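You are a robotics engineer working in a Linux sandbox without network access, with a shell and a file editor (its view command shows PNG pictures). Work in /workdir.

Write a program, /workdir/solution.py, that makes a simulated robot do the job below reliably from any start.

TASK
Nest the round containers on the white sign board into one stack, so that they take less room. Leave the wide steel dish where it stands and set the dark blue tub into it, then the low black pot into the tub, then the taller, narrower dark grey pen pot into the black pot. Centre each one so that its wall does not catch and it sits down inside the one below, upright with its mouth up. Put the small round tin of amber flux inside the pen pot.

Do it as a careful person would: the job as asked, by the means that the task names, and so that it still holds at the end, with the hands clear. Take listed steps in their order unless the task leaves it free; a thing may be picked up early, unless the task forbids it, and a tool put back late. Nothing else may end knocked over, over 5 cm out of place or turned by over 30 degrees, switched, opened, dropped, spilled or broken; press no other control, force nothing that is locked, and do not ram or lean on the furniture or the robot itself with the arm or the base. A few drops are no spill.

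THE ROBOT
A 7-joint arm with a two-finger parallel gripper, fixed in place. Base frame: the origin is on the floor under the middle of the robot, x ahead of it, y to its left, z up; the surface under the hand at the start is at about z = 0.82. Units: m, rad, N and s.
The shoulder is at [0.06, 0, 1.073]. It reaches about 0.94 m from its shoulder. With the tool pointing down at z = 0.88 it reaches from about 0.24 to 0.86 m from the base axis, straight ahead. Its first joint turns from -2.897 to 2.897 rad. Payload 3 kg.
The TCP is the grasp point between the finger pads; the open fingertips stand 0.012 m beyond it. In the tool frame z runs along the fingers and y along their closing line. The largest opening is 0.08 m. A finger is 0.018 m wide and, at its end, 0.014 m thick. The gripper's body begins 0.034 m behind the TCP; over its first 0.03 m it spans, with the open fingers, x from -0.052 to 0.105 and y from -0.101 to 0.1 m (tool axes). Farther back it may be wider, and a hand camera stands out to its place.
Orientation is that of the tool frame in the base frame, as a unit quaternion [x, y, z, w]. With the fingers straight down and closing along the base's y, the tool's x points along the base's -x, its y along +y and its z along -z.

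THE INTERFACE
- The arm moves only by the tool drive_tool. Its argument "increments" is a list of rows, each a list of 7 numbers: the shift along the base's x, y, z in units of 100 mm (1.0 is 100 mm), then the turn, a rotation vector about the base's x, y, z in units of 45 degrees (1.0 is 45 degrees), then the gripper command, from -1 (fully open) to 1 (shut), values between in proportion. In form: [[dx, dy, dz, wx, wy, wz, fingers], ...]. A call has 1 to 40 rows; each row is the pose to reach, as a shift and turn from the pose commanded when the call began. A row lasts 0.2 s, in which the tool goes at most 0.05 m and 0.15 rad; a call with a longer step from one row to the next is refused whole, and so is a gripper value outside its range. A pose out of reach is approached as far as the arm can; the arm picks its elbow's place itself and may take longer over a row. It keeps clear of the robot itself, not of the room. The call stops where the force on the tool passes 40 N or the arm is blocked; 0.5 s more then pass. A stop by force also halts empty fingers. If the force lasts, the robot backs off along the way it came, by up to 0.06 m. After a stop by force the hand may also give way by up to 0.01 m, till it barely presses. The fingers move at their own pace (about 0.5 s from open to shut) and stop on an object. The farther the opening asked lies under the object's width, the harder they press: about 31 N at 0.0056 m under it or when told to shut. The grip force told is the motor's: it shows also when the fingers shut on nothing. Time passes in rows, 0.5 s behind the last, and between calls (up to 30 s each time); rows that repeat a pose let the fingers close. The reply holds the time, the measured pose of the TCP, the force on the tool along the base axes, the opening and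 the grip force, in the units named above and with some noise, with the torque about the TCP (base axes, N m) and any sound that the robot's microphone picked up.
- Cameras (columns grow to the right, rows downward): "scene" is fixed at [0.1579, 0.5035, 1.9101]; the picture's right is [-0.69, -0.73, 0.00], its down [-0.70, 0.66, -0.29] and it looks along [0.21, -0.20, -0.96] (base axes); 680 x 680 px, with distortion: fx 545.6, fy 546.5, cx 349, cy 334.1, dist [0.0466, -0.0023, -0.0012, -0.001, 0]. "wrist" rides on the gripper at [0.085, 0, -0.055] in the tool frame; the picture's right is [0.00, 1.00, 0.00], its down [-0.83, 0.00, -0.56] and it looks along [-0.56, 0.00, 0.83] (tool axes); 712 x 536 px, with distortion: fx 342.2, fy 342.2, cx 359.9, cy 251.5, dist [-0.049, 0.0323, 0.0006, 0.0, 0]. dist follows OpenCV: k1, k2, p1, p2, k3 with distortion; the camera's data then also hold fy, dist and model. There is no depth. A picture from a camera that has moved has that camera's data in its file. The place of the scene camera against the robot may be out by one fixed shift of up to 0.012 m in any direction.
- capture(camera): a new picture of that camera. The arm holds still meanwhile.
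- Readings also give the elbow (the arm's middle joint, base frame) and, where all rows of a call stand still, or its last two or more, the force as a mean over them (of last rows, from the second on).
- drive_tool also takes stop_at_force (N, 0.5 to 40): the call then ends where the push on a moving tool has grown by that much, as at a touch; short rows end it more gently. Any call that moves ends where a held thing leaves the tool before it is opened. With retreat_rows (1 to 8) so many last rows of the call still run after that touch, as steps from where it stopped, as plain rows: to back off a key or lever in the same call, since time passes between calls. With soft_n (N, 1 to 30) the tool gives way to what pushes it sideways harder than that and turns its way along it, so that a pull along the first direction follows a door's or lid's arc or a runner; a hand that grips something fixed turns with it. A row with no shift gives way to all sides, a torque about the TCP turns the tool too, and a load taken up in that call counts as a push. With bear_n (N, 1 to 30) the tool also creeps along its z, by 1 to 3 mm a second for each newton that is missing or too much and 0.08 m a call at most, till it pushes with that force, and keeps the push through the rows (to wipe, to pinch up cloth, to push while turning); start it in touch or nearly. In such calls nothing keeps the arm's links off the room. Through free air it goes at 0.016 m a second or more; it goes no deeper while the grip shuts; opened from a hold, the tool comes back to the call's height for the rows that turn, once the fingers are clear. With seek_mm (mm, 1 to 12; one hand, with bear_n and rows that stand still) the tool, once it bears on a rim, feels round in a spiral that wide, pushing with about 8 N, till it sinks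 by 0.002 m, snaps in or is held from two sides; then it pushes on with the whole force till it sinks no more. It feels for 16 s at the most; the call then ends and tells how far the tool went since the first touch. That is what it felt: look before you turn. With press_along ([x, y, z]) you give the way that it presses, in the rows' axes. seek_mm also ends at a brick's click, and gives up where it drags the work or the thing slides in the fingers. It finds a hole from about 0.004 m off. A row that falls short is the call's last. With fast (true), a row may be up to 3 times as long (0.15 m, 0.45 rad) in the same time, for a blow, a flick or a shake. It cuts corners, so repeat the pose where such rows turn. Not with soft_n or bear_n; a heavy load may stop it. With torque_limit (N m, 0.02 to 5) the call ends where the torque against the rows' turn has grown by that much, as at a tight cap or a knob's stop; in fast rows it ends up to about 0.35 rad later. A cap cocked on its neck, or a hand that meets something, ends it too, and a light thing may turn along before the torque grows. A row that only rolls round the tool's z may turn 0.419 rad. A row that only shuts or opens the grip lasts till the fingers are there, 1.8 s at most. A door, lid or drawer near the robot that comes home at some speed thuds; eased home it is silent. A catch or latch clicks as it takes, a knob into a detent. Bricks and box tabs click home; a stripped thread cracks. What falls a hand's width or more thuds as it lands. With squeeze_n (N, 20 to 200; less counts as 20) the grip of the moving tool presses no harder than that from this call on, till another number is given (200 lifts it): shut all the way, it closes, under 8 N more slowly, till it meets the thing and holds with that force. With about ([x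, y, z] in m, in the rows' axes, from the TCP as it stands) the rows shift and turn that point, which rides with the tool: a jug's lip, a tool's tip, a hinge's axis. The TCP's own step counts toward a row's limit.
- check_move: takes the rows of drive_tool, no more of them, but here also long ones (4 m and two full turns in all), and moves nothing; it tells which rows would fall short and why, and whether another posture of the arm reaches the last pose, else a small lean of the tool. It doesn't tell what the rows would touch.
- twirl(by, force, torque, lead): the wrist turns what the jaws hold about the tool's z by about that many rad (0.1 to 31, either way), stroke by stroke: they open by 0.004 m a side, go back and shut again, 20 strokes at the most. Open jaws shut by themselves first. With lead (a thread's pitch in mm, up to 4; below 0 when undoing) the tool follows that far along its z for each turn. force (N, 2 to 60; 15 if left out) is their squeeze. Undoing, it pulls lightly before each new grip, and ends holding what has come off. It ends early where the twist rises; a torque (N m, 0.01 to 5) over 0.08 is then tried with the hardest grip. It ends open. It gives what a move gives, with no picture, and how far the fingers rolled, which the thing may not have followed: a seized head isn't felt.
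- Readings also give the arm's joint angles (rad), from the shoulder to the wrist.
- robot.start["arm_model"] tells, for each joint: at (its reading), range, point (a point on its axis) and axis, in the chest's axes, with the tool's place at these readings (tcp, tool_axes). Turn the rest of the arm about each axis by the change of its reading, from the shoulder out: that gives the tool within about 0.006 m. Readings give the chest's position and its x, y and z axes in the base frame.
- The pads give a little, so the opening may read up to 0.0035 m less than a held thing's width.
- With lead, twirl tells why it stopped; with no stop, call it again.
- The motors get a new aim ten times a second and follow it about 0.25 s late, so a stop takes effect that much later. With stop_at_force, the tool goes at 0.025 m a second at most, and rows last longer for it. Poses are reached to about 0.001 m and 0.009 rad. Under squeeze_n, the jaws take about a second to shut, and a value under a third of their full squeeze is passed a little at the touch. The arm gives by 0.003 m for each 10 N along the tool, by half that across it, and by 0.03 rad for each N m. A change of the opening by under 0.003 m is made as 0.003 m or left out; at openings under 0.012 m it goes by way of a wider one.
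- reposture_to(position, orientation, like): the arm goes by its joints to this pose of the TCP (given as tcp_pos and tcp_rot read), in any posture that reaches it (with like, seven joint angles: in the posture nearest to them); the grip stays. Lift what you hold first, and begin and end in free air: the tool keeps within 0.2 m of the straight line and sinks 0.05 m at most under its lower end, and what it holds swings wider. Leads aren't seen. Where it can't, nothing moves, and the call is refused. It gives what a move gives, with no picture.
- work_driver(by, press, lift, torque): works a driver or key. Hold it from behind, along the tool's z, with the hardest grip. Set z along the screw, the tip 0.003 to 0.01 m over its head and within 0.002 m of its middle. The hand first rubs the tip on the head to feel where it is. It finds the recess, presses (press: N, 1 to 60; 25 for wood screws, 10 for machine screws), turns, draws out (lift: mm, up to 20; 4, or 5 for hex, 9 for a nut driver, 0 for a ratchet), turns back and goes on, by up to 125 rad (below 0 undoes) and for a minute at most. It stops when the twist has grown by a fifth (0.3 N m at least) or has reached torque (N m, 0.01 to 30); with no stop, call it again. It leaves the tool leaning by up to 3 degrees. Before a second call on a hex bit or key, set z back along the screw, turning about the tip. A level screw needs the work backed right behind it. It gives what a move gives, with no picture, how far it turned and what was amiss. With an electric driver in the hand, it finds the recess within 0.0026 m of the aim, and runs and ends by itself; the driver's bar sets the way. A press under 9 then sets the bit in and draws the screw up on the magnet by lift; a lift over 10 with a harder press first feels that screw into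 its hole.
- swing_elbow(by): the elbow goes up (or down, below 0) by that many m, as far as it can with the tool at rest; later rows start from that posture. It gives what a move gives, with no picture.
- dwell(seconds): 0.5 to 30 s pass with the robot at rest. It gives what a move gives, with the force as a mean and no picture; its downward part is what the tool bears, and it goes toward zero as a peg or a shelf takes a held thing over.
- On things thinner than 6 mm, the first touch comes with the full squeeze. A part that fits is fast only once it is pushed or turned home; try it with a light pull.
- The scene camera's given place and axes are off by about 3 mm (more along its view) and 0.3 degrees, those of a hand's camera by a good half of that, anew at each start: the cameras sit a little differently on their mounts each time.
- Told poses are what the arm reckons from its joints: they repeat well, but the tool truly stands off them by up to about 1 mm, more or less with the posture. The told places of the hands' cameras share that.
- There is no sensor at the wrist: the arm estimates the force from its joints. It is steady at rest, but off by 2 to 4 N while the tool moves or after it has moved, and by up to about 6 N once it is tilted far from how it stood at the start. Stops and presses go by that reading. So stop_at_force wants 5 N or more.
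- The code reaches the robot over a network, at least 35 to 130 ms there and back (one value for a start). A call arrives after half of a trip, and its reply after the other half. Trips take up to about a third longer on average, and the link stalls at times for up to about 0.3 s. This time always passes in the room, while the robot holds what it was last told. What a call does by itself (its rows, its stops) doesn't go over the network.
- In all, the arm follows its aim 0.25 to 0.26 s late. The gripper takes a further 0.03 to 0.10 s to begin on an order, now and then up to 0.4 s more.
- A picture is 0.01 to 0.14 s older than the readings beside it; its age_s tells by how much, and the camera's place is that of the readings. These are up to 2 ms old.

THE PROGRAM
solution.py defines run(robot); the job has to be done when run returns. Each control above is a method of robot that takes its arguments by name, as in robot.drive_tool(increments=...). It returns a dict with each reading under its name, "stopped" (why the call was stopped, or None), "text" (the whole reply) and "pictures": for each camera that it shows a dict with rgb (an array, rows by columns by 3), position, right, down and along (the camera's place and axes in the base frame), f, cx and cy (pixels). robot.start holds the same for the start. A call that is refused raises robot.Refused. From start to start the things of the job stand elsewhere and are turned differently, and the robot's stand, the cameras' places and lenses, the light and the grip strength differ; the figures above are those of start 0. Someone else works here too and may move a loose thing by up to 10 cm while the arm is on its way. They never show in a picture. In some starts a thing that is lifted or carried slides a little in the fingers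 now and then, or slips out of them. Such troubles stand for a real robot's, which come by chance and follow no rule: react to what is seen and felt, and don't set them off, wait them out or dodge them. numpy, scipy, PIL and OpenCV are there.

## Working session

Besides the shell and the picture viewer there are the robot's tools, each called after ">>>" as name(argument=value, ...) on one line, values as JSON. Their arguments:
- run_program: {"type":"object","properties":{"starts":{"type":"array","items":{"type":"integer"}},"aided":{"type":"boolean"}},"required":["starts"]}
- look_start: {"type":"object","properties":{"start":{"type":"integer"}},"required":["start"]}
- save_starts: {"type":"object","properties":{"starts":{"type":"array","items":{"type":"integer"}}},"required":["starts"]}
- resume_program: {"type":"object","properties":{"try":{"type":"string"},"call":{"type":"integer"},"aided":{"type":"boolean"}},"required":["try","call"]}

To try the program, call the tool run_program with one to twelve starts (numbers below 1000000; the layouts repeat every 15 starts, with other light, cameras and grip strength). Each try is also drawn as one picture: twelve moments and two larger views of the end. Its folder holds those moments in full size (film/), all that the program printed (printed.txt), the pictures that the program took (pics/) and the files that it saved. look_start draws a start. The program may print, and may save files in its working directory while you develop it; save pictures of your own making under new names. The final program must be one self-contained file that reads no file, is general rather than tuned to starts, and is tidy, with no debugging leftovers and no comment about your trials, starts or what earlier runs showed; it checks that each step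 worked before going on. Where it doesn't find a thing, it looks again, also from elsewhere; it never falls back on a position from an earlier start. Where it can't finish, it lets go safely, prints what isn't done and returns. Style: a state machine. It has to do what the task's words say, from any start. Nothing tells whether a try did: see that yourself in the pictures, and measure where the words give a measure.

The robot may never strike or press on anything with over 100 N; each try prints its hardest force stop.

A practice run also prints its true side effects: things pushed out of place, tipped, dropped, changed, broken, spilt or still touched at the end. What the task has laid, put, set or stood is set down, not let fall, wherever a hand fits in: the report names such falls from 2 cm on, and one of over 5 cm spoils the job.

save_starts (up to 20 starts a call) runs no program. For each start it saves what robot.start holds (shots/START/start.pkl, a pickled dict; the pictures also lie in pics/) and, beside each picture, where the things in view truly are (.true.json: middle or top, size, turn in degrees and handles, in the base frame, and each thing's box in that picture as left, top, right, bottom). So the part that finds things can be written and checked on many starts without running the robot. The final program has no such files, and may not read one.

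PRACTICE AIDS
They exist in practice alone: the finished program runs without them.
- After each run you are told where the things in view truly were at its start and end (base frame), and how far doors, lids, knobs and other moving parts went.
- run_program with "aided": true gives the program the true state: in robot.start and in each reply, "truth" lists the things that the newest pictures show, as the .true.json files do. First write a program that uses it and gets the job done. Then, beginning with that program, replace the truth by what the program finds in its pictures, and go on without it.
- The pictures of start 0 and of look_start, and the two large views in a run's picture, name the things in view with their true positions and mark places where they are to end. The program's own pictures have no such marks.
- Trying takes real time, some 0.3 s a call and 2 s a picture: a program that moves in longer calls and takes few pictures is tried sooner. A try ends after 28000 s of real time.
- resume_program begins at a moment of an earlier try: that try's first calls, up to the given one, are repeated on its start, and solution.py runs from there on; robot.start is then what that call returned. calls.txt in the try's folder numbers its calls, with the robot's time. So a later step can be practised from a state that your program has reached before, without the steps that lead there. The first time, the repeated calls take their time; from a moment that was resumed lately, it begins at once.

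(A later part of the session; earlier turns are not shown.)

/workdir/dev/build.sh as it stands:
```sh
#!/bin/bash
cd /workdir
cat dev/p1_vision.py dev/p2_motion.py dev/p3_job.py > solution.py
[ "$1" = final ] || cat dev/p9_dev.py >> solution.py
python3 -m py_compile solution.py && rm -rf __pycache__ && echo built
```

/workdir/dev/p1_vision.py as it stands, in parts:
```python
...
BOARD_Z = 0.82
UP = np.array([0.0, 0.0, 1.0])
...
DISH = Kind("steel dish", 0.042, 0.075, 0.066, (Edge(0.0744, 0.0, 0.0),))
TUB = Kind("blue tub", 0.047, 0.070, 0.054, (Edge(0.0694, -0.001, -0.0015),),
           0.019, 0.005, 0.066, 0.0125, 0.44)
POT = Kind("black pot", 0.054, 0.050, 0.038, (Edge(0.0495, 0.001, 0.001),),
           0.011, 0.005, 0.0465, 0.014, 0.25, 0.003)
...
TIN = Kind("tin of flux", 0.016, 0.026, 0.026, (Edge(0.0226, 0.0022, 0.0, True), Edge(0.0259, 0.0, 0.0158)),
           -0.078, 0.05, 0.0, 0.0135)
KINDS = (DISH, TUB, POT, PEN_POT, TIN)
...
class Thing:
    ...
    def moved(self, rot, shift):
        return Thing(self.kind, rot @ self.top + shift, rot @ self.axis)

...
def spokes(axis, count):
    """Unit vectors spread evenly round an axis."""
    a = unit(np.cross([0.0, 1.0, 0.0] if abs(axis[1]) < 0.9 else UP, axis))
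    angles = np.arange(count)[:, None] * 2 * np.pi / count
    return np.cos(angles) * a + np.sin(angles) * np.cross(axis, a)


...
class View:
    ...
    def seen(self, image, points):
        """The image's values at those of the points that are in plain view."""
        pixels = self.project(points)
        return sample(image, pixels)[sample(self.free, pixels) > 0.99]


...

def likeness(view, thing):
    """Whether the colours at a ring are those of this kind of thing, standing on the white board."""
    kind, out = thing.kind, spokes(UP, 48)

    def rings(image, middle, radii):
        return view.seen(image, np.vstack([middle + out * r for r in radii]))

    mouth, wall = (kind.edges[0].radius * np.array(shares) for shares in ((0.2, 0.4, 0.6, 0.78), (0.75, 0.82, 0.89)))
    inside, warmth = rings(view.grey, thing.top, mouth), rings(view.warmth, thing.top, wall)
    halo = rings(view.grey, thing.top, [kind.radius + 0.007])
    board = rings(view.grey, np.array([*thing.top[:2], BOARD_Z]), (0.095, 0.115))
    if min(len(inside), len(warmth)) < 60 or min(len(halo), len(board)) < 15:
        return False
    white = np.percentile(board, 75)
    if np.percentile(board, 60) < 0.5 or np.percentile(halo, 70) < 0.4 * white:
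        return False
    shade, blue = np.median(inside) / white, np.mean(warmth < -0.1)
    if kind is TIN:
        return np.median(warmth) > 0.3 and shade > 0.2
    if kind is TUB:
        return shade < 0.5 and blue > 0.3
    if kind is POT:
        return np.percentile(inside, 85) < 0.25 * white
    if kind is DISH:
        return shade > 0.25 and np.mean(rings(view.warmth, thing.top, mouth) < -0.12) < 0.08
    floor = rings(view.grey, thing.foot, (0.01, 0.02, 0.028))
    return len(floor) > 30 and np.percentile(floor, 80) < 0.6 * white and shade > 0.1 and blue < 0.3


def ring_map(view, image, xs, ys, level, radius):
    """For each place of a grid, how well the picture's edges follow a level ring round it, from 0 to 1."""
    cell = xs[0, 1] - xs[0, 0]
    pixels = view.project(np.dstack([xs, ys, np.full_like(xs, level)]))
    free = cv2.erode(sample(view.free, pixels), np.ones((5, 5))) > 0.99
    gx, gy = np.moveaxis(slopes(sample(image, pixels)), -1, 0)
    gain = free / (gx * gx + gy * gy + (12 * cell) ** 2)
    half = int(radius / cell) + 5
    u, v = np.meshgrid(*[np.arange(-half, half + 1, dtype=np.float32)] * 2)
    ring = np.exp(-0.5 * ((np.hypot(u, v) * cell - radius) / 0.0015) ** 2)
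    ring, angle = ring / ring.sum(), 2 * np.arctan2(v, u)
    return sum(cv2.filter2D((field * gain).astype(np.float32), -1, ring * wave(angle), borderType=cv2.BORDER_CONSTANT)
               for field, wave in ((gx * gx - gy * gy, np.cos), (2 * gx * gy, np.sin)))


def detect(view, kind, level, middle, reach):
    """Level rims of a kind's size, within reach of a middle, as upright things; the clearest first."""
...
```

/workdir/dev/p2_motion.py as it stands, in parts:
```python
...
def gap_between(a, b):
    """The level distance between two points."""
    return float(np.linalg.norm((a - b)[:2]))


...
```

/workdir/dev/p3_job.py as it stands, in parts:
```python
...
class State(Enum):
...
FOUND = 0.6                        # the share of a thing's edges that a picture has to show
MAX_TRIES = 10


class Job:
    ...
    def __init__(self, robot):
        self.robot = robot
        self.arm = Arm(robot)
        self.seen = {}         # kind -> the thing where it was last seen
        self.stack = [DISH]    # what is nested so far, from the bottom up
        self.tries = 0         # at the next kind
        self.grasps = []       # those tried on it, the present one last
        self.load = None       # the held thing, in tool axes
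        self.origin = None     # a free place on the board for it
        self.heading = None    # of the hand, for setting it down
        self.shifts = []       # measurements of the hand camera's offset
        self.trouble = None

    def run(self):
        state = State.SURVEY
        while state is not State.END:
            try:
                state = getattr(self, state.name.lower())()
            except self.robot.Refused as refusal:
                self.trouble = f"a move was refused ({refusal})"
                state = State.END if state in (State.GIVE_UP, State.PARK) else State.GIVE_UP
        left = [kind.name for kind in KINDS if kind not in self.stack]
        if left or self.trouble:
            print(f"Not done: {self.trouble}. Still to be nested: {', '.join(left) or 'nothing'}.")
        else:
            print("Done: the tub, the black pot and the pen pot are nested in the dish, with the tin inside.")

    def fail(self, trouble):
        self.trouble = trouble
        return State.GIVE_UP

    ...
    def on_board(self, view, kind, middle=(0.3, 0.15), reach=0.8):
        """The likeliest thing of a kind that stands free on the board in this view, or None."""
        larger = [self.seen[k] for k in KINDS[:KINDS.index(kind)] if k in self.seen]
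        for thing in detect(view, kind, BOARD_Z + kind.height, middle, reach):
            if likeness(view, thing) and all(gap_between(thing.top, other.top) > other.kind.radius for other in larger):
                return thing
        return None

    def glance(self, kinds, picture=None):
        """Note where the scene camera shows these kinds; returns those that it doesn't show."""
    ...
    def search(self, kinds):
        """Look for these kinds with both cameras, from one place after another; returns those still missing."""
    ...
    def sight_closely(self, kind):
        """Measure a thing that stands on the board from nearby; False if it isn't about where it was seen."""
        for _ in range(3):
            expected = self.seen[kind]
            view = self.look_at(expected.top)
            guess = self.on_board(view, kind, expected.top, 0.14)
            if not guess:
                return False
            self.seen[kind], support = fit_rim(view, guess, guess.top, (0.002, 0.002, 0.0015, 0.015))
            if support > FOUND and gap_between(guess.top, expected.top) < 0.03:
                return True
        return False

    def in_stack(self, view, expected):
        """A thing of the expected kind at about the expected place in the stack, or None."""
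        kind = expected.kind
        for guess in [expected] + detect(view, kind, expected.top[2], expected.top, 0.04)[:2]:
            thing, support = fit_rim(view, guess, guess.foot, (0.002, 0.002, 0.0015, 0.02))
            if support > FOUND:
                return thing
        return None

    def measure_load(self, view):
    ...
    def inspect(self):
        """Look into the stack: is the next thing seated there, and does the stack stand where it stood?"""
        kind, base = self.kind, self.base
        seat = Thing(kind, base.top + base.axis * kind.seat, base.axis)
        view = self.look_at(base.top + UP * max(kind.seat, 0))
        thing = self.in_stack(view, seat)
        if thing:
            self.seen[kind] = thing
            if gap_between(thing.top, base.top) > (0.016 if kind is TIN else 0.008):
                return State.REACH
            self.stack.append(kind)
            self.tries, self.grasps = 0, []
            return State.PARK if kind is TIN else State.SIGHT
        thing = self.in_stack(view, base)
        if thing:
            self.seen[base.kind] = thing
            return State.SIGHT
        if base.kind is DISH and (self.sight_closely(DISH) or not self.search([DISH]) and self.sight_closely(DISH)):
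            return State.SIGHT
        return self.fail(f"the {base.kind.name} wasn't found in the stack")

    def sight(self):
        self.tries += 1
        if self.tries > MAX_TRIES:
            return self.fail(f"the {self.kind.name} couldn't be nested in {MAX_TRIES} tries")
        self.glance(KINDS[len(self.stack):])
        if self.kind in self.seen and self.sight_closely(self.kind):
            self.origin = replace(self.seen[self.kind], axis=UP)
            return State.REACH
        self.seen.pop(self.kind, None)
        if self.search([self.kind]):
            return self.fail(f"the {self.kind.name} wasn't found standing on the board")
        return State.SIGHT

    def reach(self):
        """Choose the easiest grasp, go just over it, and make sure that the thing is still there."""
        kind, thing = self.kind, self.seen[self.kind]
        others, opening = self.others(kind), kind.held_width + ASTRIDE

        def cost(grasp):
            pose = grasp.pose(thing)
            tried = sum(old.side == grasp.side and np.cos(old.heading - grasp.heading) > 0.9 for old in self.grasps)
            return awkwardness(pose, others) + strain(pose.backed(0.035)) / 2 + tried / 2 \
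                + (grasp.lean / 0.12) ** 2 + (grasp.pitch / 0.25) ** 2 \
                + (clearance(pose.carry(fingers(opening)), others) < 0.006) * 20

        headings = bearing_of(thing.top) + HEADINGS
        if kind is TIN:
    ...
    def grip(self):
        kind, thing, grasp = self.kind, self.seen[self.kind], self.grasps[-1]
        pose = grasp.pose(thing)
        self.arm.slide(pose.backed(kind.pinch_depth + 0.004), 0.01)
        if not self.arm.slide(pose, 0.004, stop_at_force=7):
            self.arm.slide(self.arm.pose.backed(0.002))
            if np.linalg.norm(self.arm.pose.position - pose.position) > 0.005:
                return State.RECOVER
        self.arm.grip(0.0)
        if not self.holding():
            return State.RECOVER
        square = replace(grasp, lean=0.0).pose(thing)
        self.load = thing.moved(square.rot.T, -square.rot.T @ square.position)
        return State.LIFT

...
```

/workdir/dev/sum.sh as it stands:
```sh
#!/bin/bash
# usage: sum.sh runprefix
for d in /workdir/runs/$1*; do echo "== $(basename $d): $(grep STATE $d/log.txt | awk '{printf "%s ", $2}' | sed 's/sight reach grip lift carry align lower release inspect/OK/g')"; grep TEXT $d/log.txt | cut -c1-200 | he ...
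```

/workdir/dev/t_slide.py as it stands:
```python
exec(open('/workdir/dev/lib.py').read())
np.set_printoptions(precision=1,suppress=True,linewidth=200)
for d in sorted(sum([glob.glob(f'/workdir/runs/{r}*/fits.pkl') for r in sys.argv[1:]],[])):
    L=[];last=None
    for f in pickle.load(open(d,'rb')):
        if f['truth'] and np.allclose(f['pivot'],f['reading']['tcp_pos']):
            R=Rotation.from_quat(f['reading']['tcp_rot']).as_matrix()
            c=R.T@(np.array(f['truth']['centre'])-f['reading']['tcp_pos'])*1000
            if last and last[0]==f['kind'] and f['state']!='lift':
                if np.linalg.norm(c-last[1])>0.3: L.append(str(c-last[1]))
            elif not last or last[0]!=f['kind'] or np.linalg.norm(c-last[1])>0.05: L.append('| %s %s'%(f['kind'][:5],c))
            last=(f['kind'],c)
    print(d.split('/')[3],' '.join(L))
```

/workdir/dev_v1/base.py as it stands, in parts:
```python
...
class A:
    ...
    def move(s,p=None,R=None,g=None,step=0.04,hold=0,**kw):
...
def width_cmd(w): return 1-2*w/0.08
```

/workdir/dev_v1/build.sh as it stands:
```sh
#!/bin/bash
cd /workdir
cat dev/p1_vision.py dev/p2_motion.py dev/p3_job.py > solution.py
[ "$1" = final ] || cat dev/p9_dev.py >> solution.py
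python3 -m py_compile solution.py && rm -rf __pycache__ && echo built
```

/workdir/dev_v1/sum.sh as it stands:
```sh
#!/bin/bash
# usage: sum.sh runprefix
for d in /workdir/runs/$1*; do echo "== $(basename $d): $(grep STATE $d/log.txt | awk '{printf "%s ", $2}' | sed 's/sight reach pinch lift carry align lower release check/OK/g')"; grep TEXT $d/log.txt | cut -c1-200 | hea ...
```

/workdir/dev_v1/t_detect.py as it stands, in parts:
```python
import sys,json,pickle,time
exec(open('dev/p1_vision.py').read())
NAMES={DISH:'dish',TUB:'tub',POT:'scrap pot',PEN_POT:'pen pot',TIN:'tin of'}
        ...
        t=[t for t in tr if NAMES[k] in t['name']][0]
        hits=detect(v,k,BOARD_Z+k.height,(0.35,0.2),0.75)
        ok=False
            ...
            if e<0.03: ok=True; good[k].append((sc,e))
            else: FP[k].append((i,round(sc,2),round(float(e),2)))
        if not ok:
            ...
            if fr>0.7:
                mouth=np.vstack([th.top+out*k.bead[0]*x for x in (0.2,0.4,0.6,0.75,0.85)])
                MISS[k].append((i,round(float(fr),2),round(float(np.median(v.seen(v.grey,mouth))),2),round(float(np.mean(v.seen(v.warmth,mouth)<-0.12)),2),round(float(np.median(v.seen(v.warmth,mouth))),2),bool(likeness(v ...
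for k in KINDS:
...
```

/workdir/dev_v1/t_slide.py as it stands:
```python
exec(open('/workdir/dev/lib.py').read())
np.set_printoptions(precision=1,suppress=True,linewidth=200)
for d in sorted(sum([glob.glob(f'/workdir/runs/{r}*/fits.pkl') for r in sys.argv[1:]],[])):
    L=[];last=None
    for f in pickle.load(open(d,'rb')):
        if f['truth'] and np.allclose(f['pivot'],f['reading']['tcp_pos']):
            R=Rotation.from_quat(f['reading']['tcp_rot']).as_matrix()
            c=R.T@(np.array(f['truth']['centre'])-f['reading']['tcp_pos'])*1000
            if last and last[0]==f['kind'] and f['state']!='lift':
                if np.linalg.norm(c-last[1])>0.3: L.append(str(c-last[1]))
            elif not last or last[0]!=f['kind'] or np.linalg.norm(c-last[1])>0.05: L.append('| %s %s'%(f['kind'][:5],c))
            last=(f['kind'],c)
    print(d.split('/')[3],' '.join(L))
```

```bash
cd /workdir
python3 - <<'EOF'
p='dev/p1_vision.py'; s=open(p).read()
a=s.index("def likeness"); b=s.index("def ring_map")
s=s[:a]+'''def rings(view, image, middle, axis, radii):
    """The image's values on rings round a middle, as far as they are in plain view."""
    return view.seen(image, np.vstack([middle + spokes(axis, 48) * radius for radius in radii]))


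def has_its_colour(view, thing):
    """Whether the inside of a rim is as blue as the tub's, or as amber as the flux, just where it should be."""
    warmth = rings(view, view.warmth, thing.top, thing.axis, thing.kind.edges[0].radius * np.array([0.75, 0.82, 0.89]))
    if len(warmth) < 60:
        return False
    if thing.kind is TUB:
        return np.mean(warmth < -0.1) > 0.3
    return np.median(warmth) > 0.3 if thing.kind is TIN else True


def stands_on_board(view, thing):
    """Whether the shades in and round a level rim are those of this kind of thing on the white board."""
    kind = thing.kind
    mouth = kind.edges[0].radius * np.array([0.2, 0.4, 0.6, 0.78])
    inside, warmth = (rings(view, image, thing.top, UP, mouth) for image in (view.grey, view.warmth))
    halo = rings(view, view.grey, thing.top, UP, [kind.radius + 0.007])
    board = rings(view, view.grey, np.array([*thing.top[:2], BOARD_Z]), UP, (0.095, 0.115))
    if len(inside) < 60 or min(len(halo), len(board)) < 15:
        return False
    white = np.percentile(board, 75)
    if np.percentile(board, 60) < 0.5 or np.percentile(halo, 70) < 0.4 * white:
        return False
    shade = np.median(inside) / white
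    if kind is TIN:
        return shade > 0.2
    if kind is TUB:
        return shade < 0.5
    if kind is POT:
        return np.percentile(inside, 85) < 0.25 * white
    if kind is DISH:
        return shade > 0.25 and np.mean(warmth < -0.12) < 0.08
    floor = rings(view, view.grey, thing.foot, UP, (0.01, 0.02, 0.028))
    return len(floor) > 30 and np.percentile(floor, 80) < 0.6 * white and shade > 0.1 and np.mean(warmth < -0.1) < 0.3


'''+s[b:]
open(p,'w').write(s)

p='dev/p3_job.py'; s=open(p).read()
s=s.replace("MAX_TRIES = 10\n","MAX_TRIES = 8                      # at one thing\nMAX_STEPS = 200                    # of the state machine\n")
s=s.replace("""        state = State.SURVEY
        while state is not State.END:
            try:
""","""        state, steps = State.SURVEY, 0
        while state is not State.END:
            steps += 1
            if steps == MAX_STEPS:
                state = self.fail("the job took too many steps")
            try:
""")
s=s.replace("""            if likeness(view, thing) and all(gap_between(thing.top, other.top) > other.kind.radius for other in larger):
""","""            if (has_its_colour(view, thing) and stands_on_board(view, thing)
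                    and all(gap_between(thing.top, other.top) > other.kind.radius for other in larger)):
""")
s=s.replace("""            if support > FOUND:
                return thing
        return None
""","""            if support > FOUND and abs(thing.top[2] - expected.top[2]) < 0.005 and has_its_colour(view, thing):
                return thing
        return None
""")
s=s.replace("        thing = self.in_stack(view, seat)\n","        thing = self.grasps and self.in_stack(view, seat)\n")
s=s.replace("""        self.tries += 1
        if self.tries > MAX_TRIES:
            return self.fail(f"the {self.kind.name} couldn't be nested in {MAX_TRIES} tries")
        self.glance(KINDS[len(self.stack):])
        if self.kind in self.seen and self.sight_closely(self.kind):
            self.origin = replace(self.seen[self.kind], axis=UP)
            return State.REACH
        self.seen.pop(self.kind, None)
        if self.search([self.kind]):
            return self.fail(f"the {self.kind.name} wasn't found standing on the board")
        return State.SIGHT
""","""        self.glance(KINDS[len(self.stack):])
        for _ in range(3):
            if self.kind in self.seen and self.sight_closely(self.kind):
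                self.origin = replace(self.seen[self.kind], axis=UP)
                return State.REACH
            self.seen.pop(self.kind, None)
            if self.search([self.kind]):
                break
        return self.fail(f"the {self.kind.name} wasn't found standing on the board")
""")
s=s.replace("""        kind, thing = self.kind, self.seen[self.kind]
        others, opening""","""        kind, thing = self.kind, self.seen[self.kind]
        if len(self.grasps) == MAX_TRIES:
            return self.fail(f"the {kind.name} couldn't be nested in {MAX_TRIES} tries")
        others, opening""")
s=s.replace("        self.tries = 0         # at the next kind\n        self.grasps = []       # those tried on it, the present one last\n","        self.grasps = []       # those tried on the next kind, the present one last\n        self.catches = 0       # how often the held thing has caught on the way down\n")
s=s.replace("            self.tries, self.grasps = 0, []\n","            self.grasps = []\n")
s=s.replace("""        self.tries += 1
        return State.ALIGN if self.tries <= MAX_TRIES else State.PUT_BACK""","""        self.catches += 1
        return State.ALIGN if self.catches < 3 else State.PUT_BACK""")
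s=s.replace("""        self.load = thing.moved(square.rot.T, -square.rot.T @ square.position)
""","""        self.load, self.catches = thing.moved(square.rot.T, -square.rot.T @ square.position), 0
""")
open(p,'w').write(s)
p='dev/t_detect.py'; s=open(p).read()
s=s.replace("hits=detect(v,k,BOARD_Z+k.height,(0.35,0.2),0.75)","hits=[(1,h) for h in detect(v,k,BOARD_Z+k.height,(0.3,0.15),0.8) if has_its_colour(v,h) and stands_on_board(v,h)]")
s=s.replace("k.bead[0]","k.edges[0].radius").replace("bool(likeness(v,th))","bool(stands_on_board(v,th)),bool(has_its_colour(v,th))")
s=s.replace("else: FP[k].append((i,round(sc,2),round(float(e),2)))","elif not any(np.linalg.norm(h.top[:2]-u['centre'][:2])<0.07 for u in tr if any(n in u['name'] for n in ('tub','dish')) and NAMES[k] not in u['name']): FP[k].append((i,round(float(e),2),ok))")
open(p,'w').write(s)
EOF
dev/build.sh && python3 dev/t_detect.py | cut -c1-330
```

```text
built
steel dish 64 [1. 1. 1. 1.] [0.0081 0.0284] 
  FP [(2, 0.45, True), (9, 0.03, True), (20, 0.03, True), (21, 0.03, True), (32, 0.03, True), (38, 0.04, True), (46, 0.04, True), (47, 0.45, True), (48, 0.04, False)] 9 
  MISS []
blue tub 57 [1. 1. 1. 1.] [0.0072 0.0184] 
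  FP [(32, 0.04, True)] 1 
  MISS []
black pot 60 [1. 1. 1. 1.] [0.0074 0.0186] 
  FP [] 0 
  MISS []
pen pot 57 [1. 1. 1. 1.] [0.007  0.0202] 
  FP [(4, 0.2, True), (10, 0.36, True), (28, 0.38, True), (55, 0.36, True)] 4 
  MISS []
tin of flux 59 [1. 1. 1. 1.] [0.0078 0.017 ] 
  FP [] 0 
  MISS []
```

```bash
cd /workdir && python3 - <<'EOF'
p='dev/t_detect.py'; s=open(p).read()
s=s.replace("FP[k].append((i,round(float(e),2),ok))","FP[k].append((i,round(float(e),2),ok)) if not ok else None")
open(p,'w').write(s)
p='dev/p3_job.py'; s=open(p).read()
s=s.replace("""        larger = [self.seen[k] for k in KINDS[:KINDS.index(kind)] if k in self.seen]
""","""        taken = [self.seen[k] for k in KINDS[:KINDS.index(kind)] if k in self.seen] \\
            + [thing for thing in self.ruled_out if thing.kind is kind and reach > 0.3]
""")
s=s.replace("for other in larger)):","for other in taken)):")
s=s.replace("""            if not guess:
                return False
""","""            if not guess:
                self.ruled_out.append(expected)
                return False
""")
s=s.replace("        self.stack = [DISH] ","        self.ruled_out = []    # things that a closer look didn't bear out\n        self.stack = [DISH] ")
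open(p,'w').write(s)
EOF
dev/build.sh && python3 dev/t_detect.py | grep FP | cut -c1-200
```

```text
built
  FP [(48, 0.04, False)] 1 
  FP [] 0 
  FP [] 0 
  FP [] 0 
  FP [] 0 
```

>>> run_program(starts=[6,7,9,11,12,13], aided=true)

```text
start 6: the program ran to its end; ended at 157 s after 102 calls; force stops 0; side effects: none; picture: runs/018_start6/film.png
truly, at the start (base frame, m): blue plastic tub middle [0.629, 0.036, 0.844], turned -104.0 degrees; steel parts dish middle [0.386, 0.356, 0.841], turned 153.0 degrees; black scrap pot middle [0.784, 0.293, 0.847], turned 38.0 degrees; pen pot middle [0.259, 0.263, 0.869], turned -52.0 degrees; tin of rosin flux middle [0.446, 0.763, 0.828], turned -180.0 degrees; curled blue liner scrap middle [0.724, -0.081, 0.834], its own corners [[0.799, -0.109, 0.837], [0.724, -0.038, 0.829], [0.726, -0.033, 0.827], [0.795, -0.105, 0.837]], 66% lying open
truly, at the end (base frame, m): blue plastic tub middle [0.387, 0.353, 0.857], turned -59.0 degrees; steel parts dish middle [0.386, 0.356, 0.841], turned 153.0 degrees; black scrap pot middle [0.385, 0.353, 0.865], turned 63.0 degrees; pen pot middle [0.385, 0.353, 0.911], turned -16.0 degrees; tin of rosin flux middle [0.384, 0.354, 0.874], turned 74.0 degrees; black smartphone middle [0.613, 0.438, 0.825], turned -89.0 degrees
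truly, parts that move: black smartphone side button slides from 0 (shut) to 1 (open) mm: -0 at the start, -0 to -0 on the way, -0 at the end
Done: the tub, the black pot and the pen pot are nested in the dish, with the tin inside.

start 7: the program ran to its end; ended at 144 s after 97 calls; force stops 0; side effects: none; picture: runs/018_start7/film.png
truly, at the start (base frame, m): blue plastic tub middle [0.463, 0.131, 0.844], turned -55.0 degrees; steel parts dish middle [0.366, 0.281, 0.841], turned -48.0 degrees; black scrap pot middle [0.708, 0.443, 0.847], turned 22.0 degrees; pen pot middle [0.115, 0.648, 0.869], turned 138.0 degrees; tin of rosin flux middle [0.46, 0.762, 0.828], turned -135.0 degrees; black smartphone side button middle [0.532, 0.437, 0.825], slid to -0.0 (shut 0.0, open 0.001); self-adhesive light strip middle [0.688, 0.066, 0.829], its own corners [[0.67, 0.041, 0.821], [0.838, 0.407, 0.823], [0.838, 0.407, 0.829], [0.672, 0.036, 0.821]], 98% lying open; blue backing liner middle [0.689, 0.067, 0.829], its own corners [[0.63, 0.023, 0.826], [0.837, 0.408, 0.823], [0.837, 0.408, 0.829], [0.632, 0.02, 0.822]], 99% lying open; curled blue liner scrap middle [0.618, -0.046, 0.834], its own corners [[0.693, -0.073, 0.837], [0.618, -0.002, 0.829], [0.619, 0.002, 0.827], [0.689, -0.07, 0.837]], 66% lying open; black smartphone middle [0.506, 0.474, 0.825], turned -89.0 degrees
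truly, at the end (base frame, m): blue plastic tub middle [0.365, 0.282, 0.857], turned -32.0 degrees; steel parts dish middle [0.366, 0.281, 0.841], turned -48.0 degrees; black scrap pot middle [0.366, 0.28, 0.865], turned 12.0 degrees; pen pot middle [0.367, 0.28, 0.912], turned 93.0 degrees; tin of rosin flux middle [0.365, 0.279, 0.875], turned 114.0 degrees; black smartphone side button middle [0.532, 0.437, 0.825], slid to -0.0 (shut 0.0, open 0.001); black smartphone middle [0.506, 0.474, 0.825], turned -89.0 degrees
truly, parts that move: black smartphone side button slides from 0 (shut) to 1 (open) mm: -0 at the start, -0 to -0 on the way, -0 at the end
Done: the tub, the black pot and the pen pot are nested in the dish, with the tin inside.

start 9: the program ran to its end; ended at 177 s after 109 calls; force stops 0; side effects: none; picture: runs/018_start9/film.png
truly, at the start (base frame, m): blue plastic tub middle [0.479, 0.037, 0.844], turned 109.0 degrees; steel parts dish middle [0.26, 0.225, 0.842], turned 162.0 degrees; black scrap pot middle [0.59, 0.277, 0.847], turned 17.0 degrees; pen pot middle [0.142, 0.583, 0.869], turned 24.0 degrees; tin of rosin flux middle [0.304, 0.745, 0.828], turned 57.0 degrees
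truly, at the end (base frame, m): blue plastic tub middle [0.26, 0.224, 0.858], turned 177.0 degrees; steel parts dish middle [0.26, 0.225, 0.842], turned 162.0 degrees; black scrap pot middle [0.257, 0.222, 0.866], turned 105.0 degrees; pen pot middle [0.257, 0.222, 0.912], turned 70.0 degrees; tin of rosin flux middle [0.248, 0.22, 0.875], turned 148.0 degrees; black smartphone side button middle [0.532, 0.437, 0.825], slid to -0.0 (shut 0.0, open 0.001); black smartphone middle [0.506, 0.474, 0.825], turned -89.0 degrees
truly, parts that move: black smartphone side button slides from 0 (shut) to 1 (open) mm: -0 at the start, -0 to -0 on the way, -0 at the end
Done: the tub, the black pot and the pen pot are nested in the dish, with the tin inside.

start 11: the program ran to its end; ended at 156 s after 99 calls; force stops 0; side effects: none; picture: runs/018_start11/film.png
truly, at the start (base frame, m): blue plastic tub middle [0.435, 0.04, 0.844], turned -127.0 degrees; steel parts dish middle [0.277, 0.213, 0.842], turned 179.0 degrees; black scrap pot middle [0.544, 0.233, 0.847], turned 1.0 degrees; pen pot middle [0.219, 0.673, 0.869], turned 123.0 degrees; tin of rosin flux middle [0.331, 0.806, 0.828], turned -69.0 degrees
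truly, at the end (base frame, m): blue plastic tub middle [0.277, 0.211, 0.859], turned -66.0 degrees; steel parts dish middle [0.277, 0.212, 0.842], turned -180.0 degrees; black scrap pot middle [0.274, 0.208, 0.866], turned -51.0 degrees; pen pot middle [0.274, 0.208, 0.913], turned 9.0 degrees; tin of rosin flux middle [0.273, 0.208, 0.876], turned 113.0 degrees; black smartphone side button middle [0.532, 0.437, 0.825], slid to -0.0 (shut 0.0, open 0.001); black smartphone middle [0.506, 0.474, 0.825], turned -89.0 degrees
truly, parts that move: black smartphone side button slides from 0 (shut) to 1 (open) mm: -0 at the start, -0 to -0 on the way, -0 at the end
Done: the tub, the black pot and the pen pot are nested in the dish, with the tin inside.

start 12: the program ran to its end; ended at 152 s after 97 calls; force stops 0; side effects: none; picture: runs/018_start12/film.png
truly, at the start (base frame, m): blue plastic tub middle [0.518, -0.308, 0.843], turned -173.0 degrees; steel parts dish middle [0.379, -0.073, 0.842], turned 77.0 degrees; black scrap pot middle [0.865, -0.199, 0.847], turned -98.0 degrees; pen pot middle [0.61, 0.3, 0.869], turned 26.0 degrees; tin of rosin flux middle [0.754, 0.207, 0.828], turned -137.0 degrees; black smartphone middle [0.693, -0.073, 0.825], turned -134.0 degrees; black smartphone side button middle [0.685, -0.117, 0.825], slid to -0.0 (shut 0.0, open 0.001); silver foil pouch middle [0.815, -0.038, 0.825]
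truly, at the end (base frame, m): blue plastic tub middle [0.381, -0.072, 0.859], turned -122.0 degrees; steel parts dish middle [0.379, -0.073, 0.842], turned 77.0 degrees; black scrap pot middle [0.381, -0.074, 0.866], turned 175.0 degrees; pen pot middle [0.381, -0.075, 0.913], turned -86.0 degrees; tin of rosin flux middle [0.381, -0.078, 0.876], turned -67.0 degrees; black smartphone side button middle [0.685, -0.117, 0.825], slid to -0.0 (shut 0.0, open 0.001); black smartphone middle [0.693, -0.073, 0.825], turned -134.0 degrees
truly, parts that move: black smartphone side button slides from 0 (shut) to 1 (open) mm: -0 at the start, -0 to -0 on the way, -0 at the end
Done: the tub, the black pot and the pen pot are nested in the dish, with the tin inside.

start 13: the program ran to its end; ended at 159 s after 99 calls; force stops 0; side effects: none; picture: runs/018_start13/film.png
truly, at the start (base frame, m): blue plastic tub middle [0.378, -0.126, 0.844], turned 117.0 degrees; steel parts dish middle [0.329, 0.191, 0.842], turned 121.0 degrees; black scrap pot middle [0.843, -0.012, 0.847], turned 116.0 degrees; pen pot middle [0.498, 0.505, 0.87], turned -85.0 degrees; tin of rosin flux middle [0.822, 0.403, 0.828], turned 8.0 degrees; blue backing liner middle [0.485, -0.29, 0.829], its own corners [[0.412, -0.279, 0.826], [0.83, -0.154, 0.823], [0.83, -0.154, 0.829], [0.411, -0.283, 0.822]], 99% lying open; self-adhesive light strip middle [0.484, -0.29, 0.829], its own corners [[0.452, -0.295, 0.821], [0.831, -0.155, 0.823], [0.831, -0.155, 0.829], [0.451, -0.299, 0.821]], 98% lying open; curled blue liner scrap middle [0.355, -0.319, 0.834], its own corners [[0.388, -0.392, 0.837], [0.385, -0.289, 0.829], [0.389, -0.287, 0.827], [0.388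, -0.387, 0.837]], 66% lying open; black smartphone side button middle [0.635, 0.083, 0.825], slid to -0.0 (shut 0.0, open 0.001)
truly, at the end (base frame, m): blue plastic tub middle [0.328, 0.19, 0.858], turned 170.0 degrees; steel parts dish middle [0.328, 0.191, 0.842], turned 121.0 degrees; black scrap pot middle [0.324, 0.192, 0.866], turned -154.0 degrees; pen pot middle [0.324, 0.192, 0.913], turned -29.0 degrees; tin of rosin flux middle [0.321, 0.19, 0.876], turned -103.0 degrees; black smartphone middle [0.643, 0.127, 0.825], turned -134.0 degrees; black smartphone side button middle [0.635, 0.083, 0.825], slid to -0.0 (shut 0.0, open 0.001)
truly, parts that move: black smartphone side button slides from 0 (shut) to 1 (open) mm: -0 at the start, -0 to -0 on the way, -0 at the end
Done: the tub, the black pot and the pen pot are nested in the dish, with the tin inside.
```

```bash
cd /workdir && dev/sum.sh 018 | grep -v thud | cut -c1-200; python3 dev/t_slide.py 018 017_start4 017_start8 017_start10 | sed -E 's/\[ *-?[01]?\.[0-9]? +-?[01]?\.[0-9]? +-?[01]?\.[0-9]? *\]//g' | cut -c1-220; python3 dev/t_fit.py 018 017_start4 017_start10 | cut -c1-104; grep -n "STATE lower" runs/018_start7/log.txt | head -1; sed -n 14,24p runs/018_start7/calls.txt | tr '\n' ';'
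cat dev/base.py > solution.py && cat >> solution.py <<'EOF'
def run(robot):
    a=A(robot); a.g=1.0
    a.move(a.p+[0,0,-0.012]); a.move(g=width_cmd(0.02),hold=3); a.move(a.p+[0,0,0.08])
EOF
```

```text
== 018_start11: survey inspect OK OK OK OK park 
== 018_start12: survey inspect OK OK OK OK park 
== 018_start13: survey inspect OK OK OK OK park 
== 018_start6: survey inspect OK OK OK OK park 
== 018_start7: survey inspect OK OK OK OK park 
== 018_start9: survey inspect OK OK OK sight reach grip lift recover inspect OK park 
  STOP stopped in row 4: the held thing left the tool; the commanded pose is now the measured one
017_start10 | blue  [-1.6 46.8 52.4]  | black [-1.  36.5 36.8]  | pen p [ 0.3 37.3 40. ]  | tin o [0.5 0.3 7.4] 
017_start4 | blue  [ 1.1 50.2 47.2] [ 0.3 -2.3  2.6]  | black [ 0.  36.9 34.7]  | pen p [  0.5 -36.9  39.7]  | tin o [-2.8  0.3  9.8] 
017_start8 | blue  [ 4.6 49.4 48.1]  | black [ 1.6 36.5 36.2]  | pen p [-0.1 36.6 39.2]  | tin o [-0.3 -0.3  6.8] 
018_start11 | blue  [ 4.7 49.7 48.2]  | black [  0.1 -36.3  36.6]  | pen p [  1.3 -36.7  39. ]  | tin o [-2.6 -0.5  9.8] 
018_start12 | blue  [ 1.1 47.9 50.2]  | black [ -1.  -36.6  36.6]  | pen p [ -0.  -36.9  38.8]  | tin o [-0.1  0.1  6.1] 
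018_start13 | blue  [ -4.4 -48.4  50.4]  | black [-1.  37.2 36.4]  | pen p [ 0.2 36.9 39.3]  | tin o [-1.5  0.2  7.8] 
018_start6 | blue  [  0.6 -49.4  48.1]  | black [ 0.2 38.  37.8]  | pen p [ -0.4 -36.8  39. ]  | tin o [-2.7 -1.4  9.7] 
018_start7 | blue  [-0.6 49.5 47.7]  | black [  0.5 -38.2  36.8]  | pen p [-0.9 34.7 39.4]  | tin o [-2.7  1.7  9.9] [ 1.  -2.  -0.1]
018_start9 | blue  [ 0.4 46.2 54.8] [ 0.3 -2.3  2. ]  | black [ 0.4 38.  35.9]  | pen p [ 0.6 37.7 39.2]  | tin o [-0.4  0.9  7. ] 
black pot align held         n=16 xy 0.7/2.5 z -0.5±0.4 tilt -0.3/0.9 sup 0.94/0.86 018_start13#14
black pot inspect            n= 8 xy 1.1/1.7 z +0.5±0.4 tilt +0.6/2.0 sup 0.87/0.75 018_start13#16
black pot lift held          n=16 xy 1.0/1.8 z -0.5±0.3 tilt -0.3/0.8 sup 0.92/0.86 018_start6#12
black pot reach              n= 8 xy 0.6/2.2 z -0.3±0.3 tilt +0.5/0.7 sup 0.98/0.97 018_start7#10
black pot sight              n= 8 xy 1.0/1.9 z -0.1±0.3 tilt +0.4/0.8 sup 0.98/0.88 018_start7#9
blue tub align held          n=16 xy 1.7/3.9 z -0.3±0.7 tilt -0.3/0.7 sup 0.90/0.84 018_start11#5
blue tub inspect             n=10 xy 1.2/297.5 z +2.8±4.9 tilt +1.0/4.3 sup 0.91/0.40 017_start4#0
blue tub lift held           n=16 xy 1.7/4.3 z -0.8±0.8 tilt -0.0/1.0 sup 0.89/0.55 018_start11#3
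blue tub reach               n= 8 xy 2.1/3.0 z -0.2±0.4 tilt +0.1/0.3 sup 0.89/0.77 018_start7#2
blue tub sight               n= 8 xy 0.7/1.4 z +0.2±0.3 tilt -0.1/0.4 sup 1.00/1.00 018_start9#1
pen pot align held           n=16 xy 0.6/1.1 z -0.1±0.4 tilt +0.3/0.6 sup 0.83/0.79 018_start7#22
pen pot inspect              n= 9 xy 0.6/1.6 z +0.3±0.4 tilt +0.2/0.5 sup 0.84/0.72 018_start11#24
pen pot lift held            n=16 xy 0.7/5.1 z -0.6±0.6 tilt +0.3/2.5 sup 0.87/0.55 018_start7#20
pen pot reach                n= 8 xy 0.5/1.3 z +0.1±0.2 tilt +0.2/0.5 sup 0.86/0.81 018_start11#18
pen pot sight                n= 8 xy 0.9/1.7 z +0.2±0.2 tilt +0.2/0.5 sup 0.91/0.88 018_start11#17
steel dish align             n=10 xy 1.1/4.5 z -0.8±2.4 tilt +0.2/0.9 sup 0.88/0.69 017_start4#11
steel dish inspect           n= 8 xy 0.8/3.6 z -0.9±1.9 tilt +0.3/0.9 sup 0.88/0.76 017_start4#1
tin of flux align held       n=16 xy 0.9/1.7 z -1.0±1.2 tilt -0.5/2.0 sup 0.70/0.58 018_start11#30
tin of flux inspect          n= 9 xy 2.3/520.5 z +3.6±16.3 tilt +1.6/4.6 sup 0.74/0.31 018_start9#30
tin of flux lift held        n=16 xy 1.2/1.6 z -1.4±1.4 tilt +1.5/2.6 sup 0.63/0.45 018_start7#27
tin of flux reach            n= 9 xy 0.7/1.8 z +0.4±0.7 tilt +1.4/2.5 sup 0.67/0.60 018_start6#26
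tin of flux sight            n= 9 xy 1.0/2.3 z +0.4±0.6 tilt +1.1/1.9 sup 0.86/0.82 018_start6#25
64.72703790664673
35:STATE lower blue tub t=26
14 19.4 s drive_tool;15 20.8 s drive_tool;16 20.8 s capture;17 22.2 s drive_tool;18 24.1 s drive_tool;19 24.9 s drive_tool;20 24.9 s capture;21 26.2 s drive_tool;22 28.6 s drive_tool;23 30.8 s drive_tool;24 32.1 s drive_tool;
```

```bash
cd /workdir; ls dev; wc -l dev/p*.py solution.py
```

```text
base.py
build.sh
cam.py
lib.py
p1_vision.py
p2_motion.py
p3_job.py
p9_dev.py
sum.sh
t_bundle.py
t_cal.py
t_detect.py
t_fit.py
t_slide.py
  350 dev/p1_vision.py
  215 dev/p2_motion.py
  395 dev/p3_job.py
   63 dev/p9_dev.py
   34 solution.py
 1057 total
```

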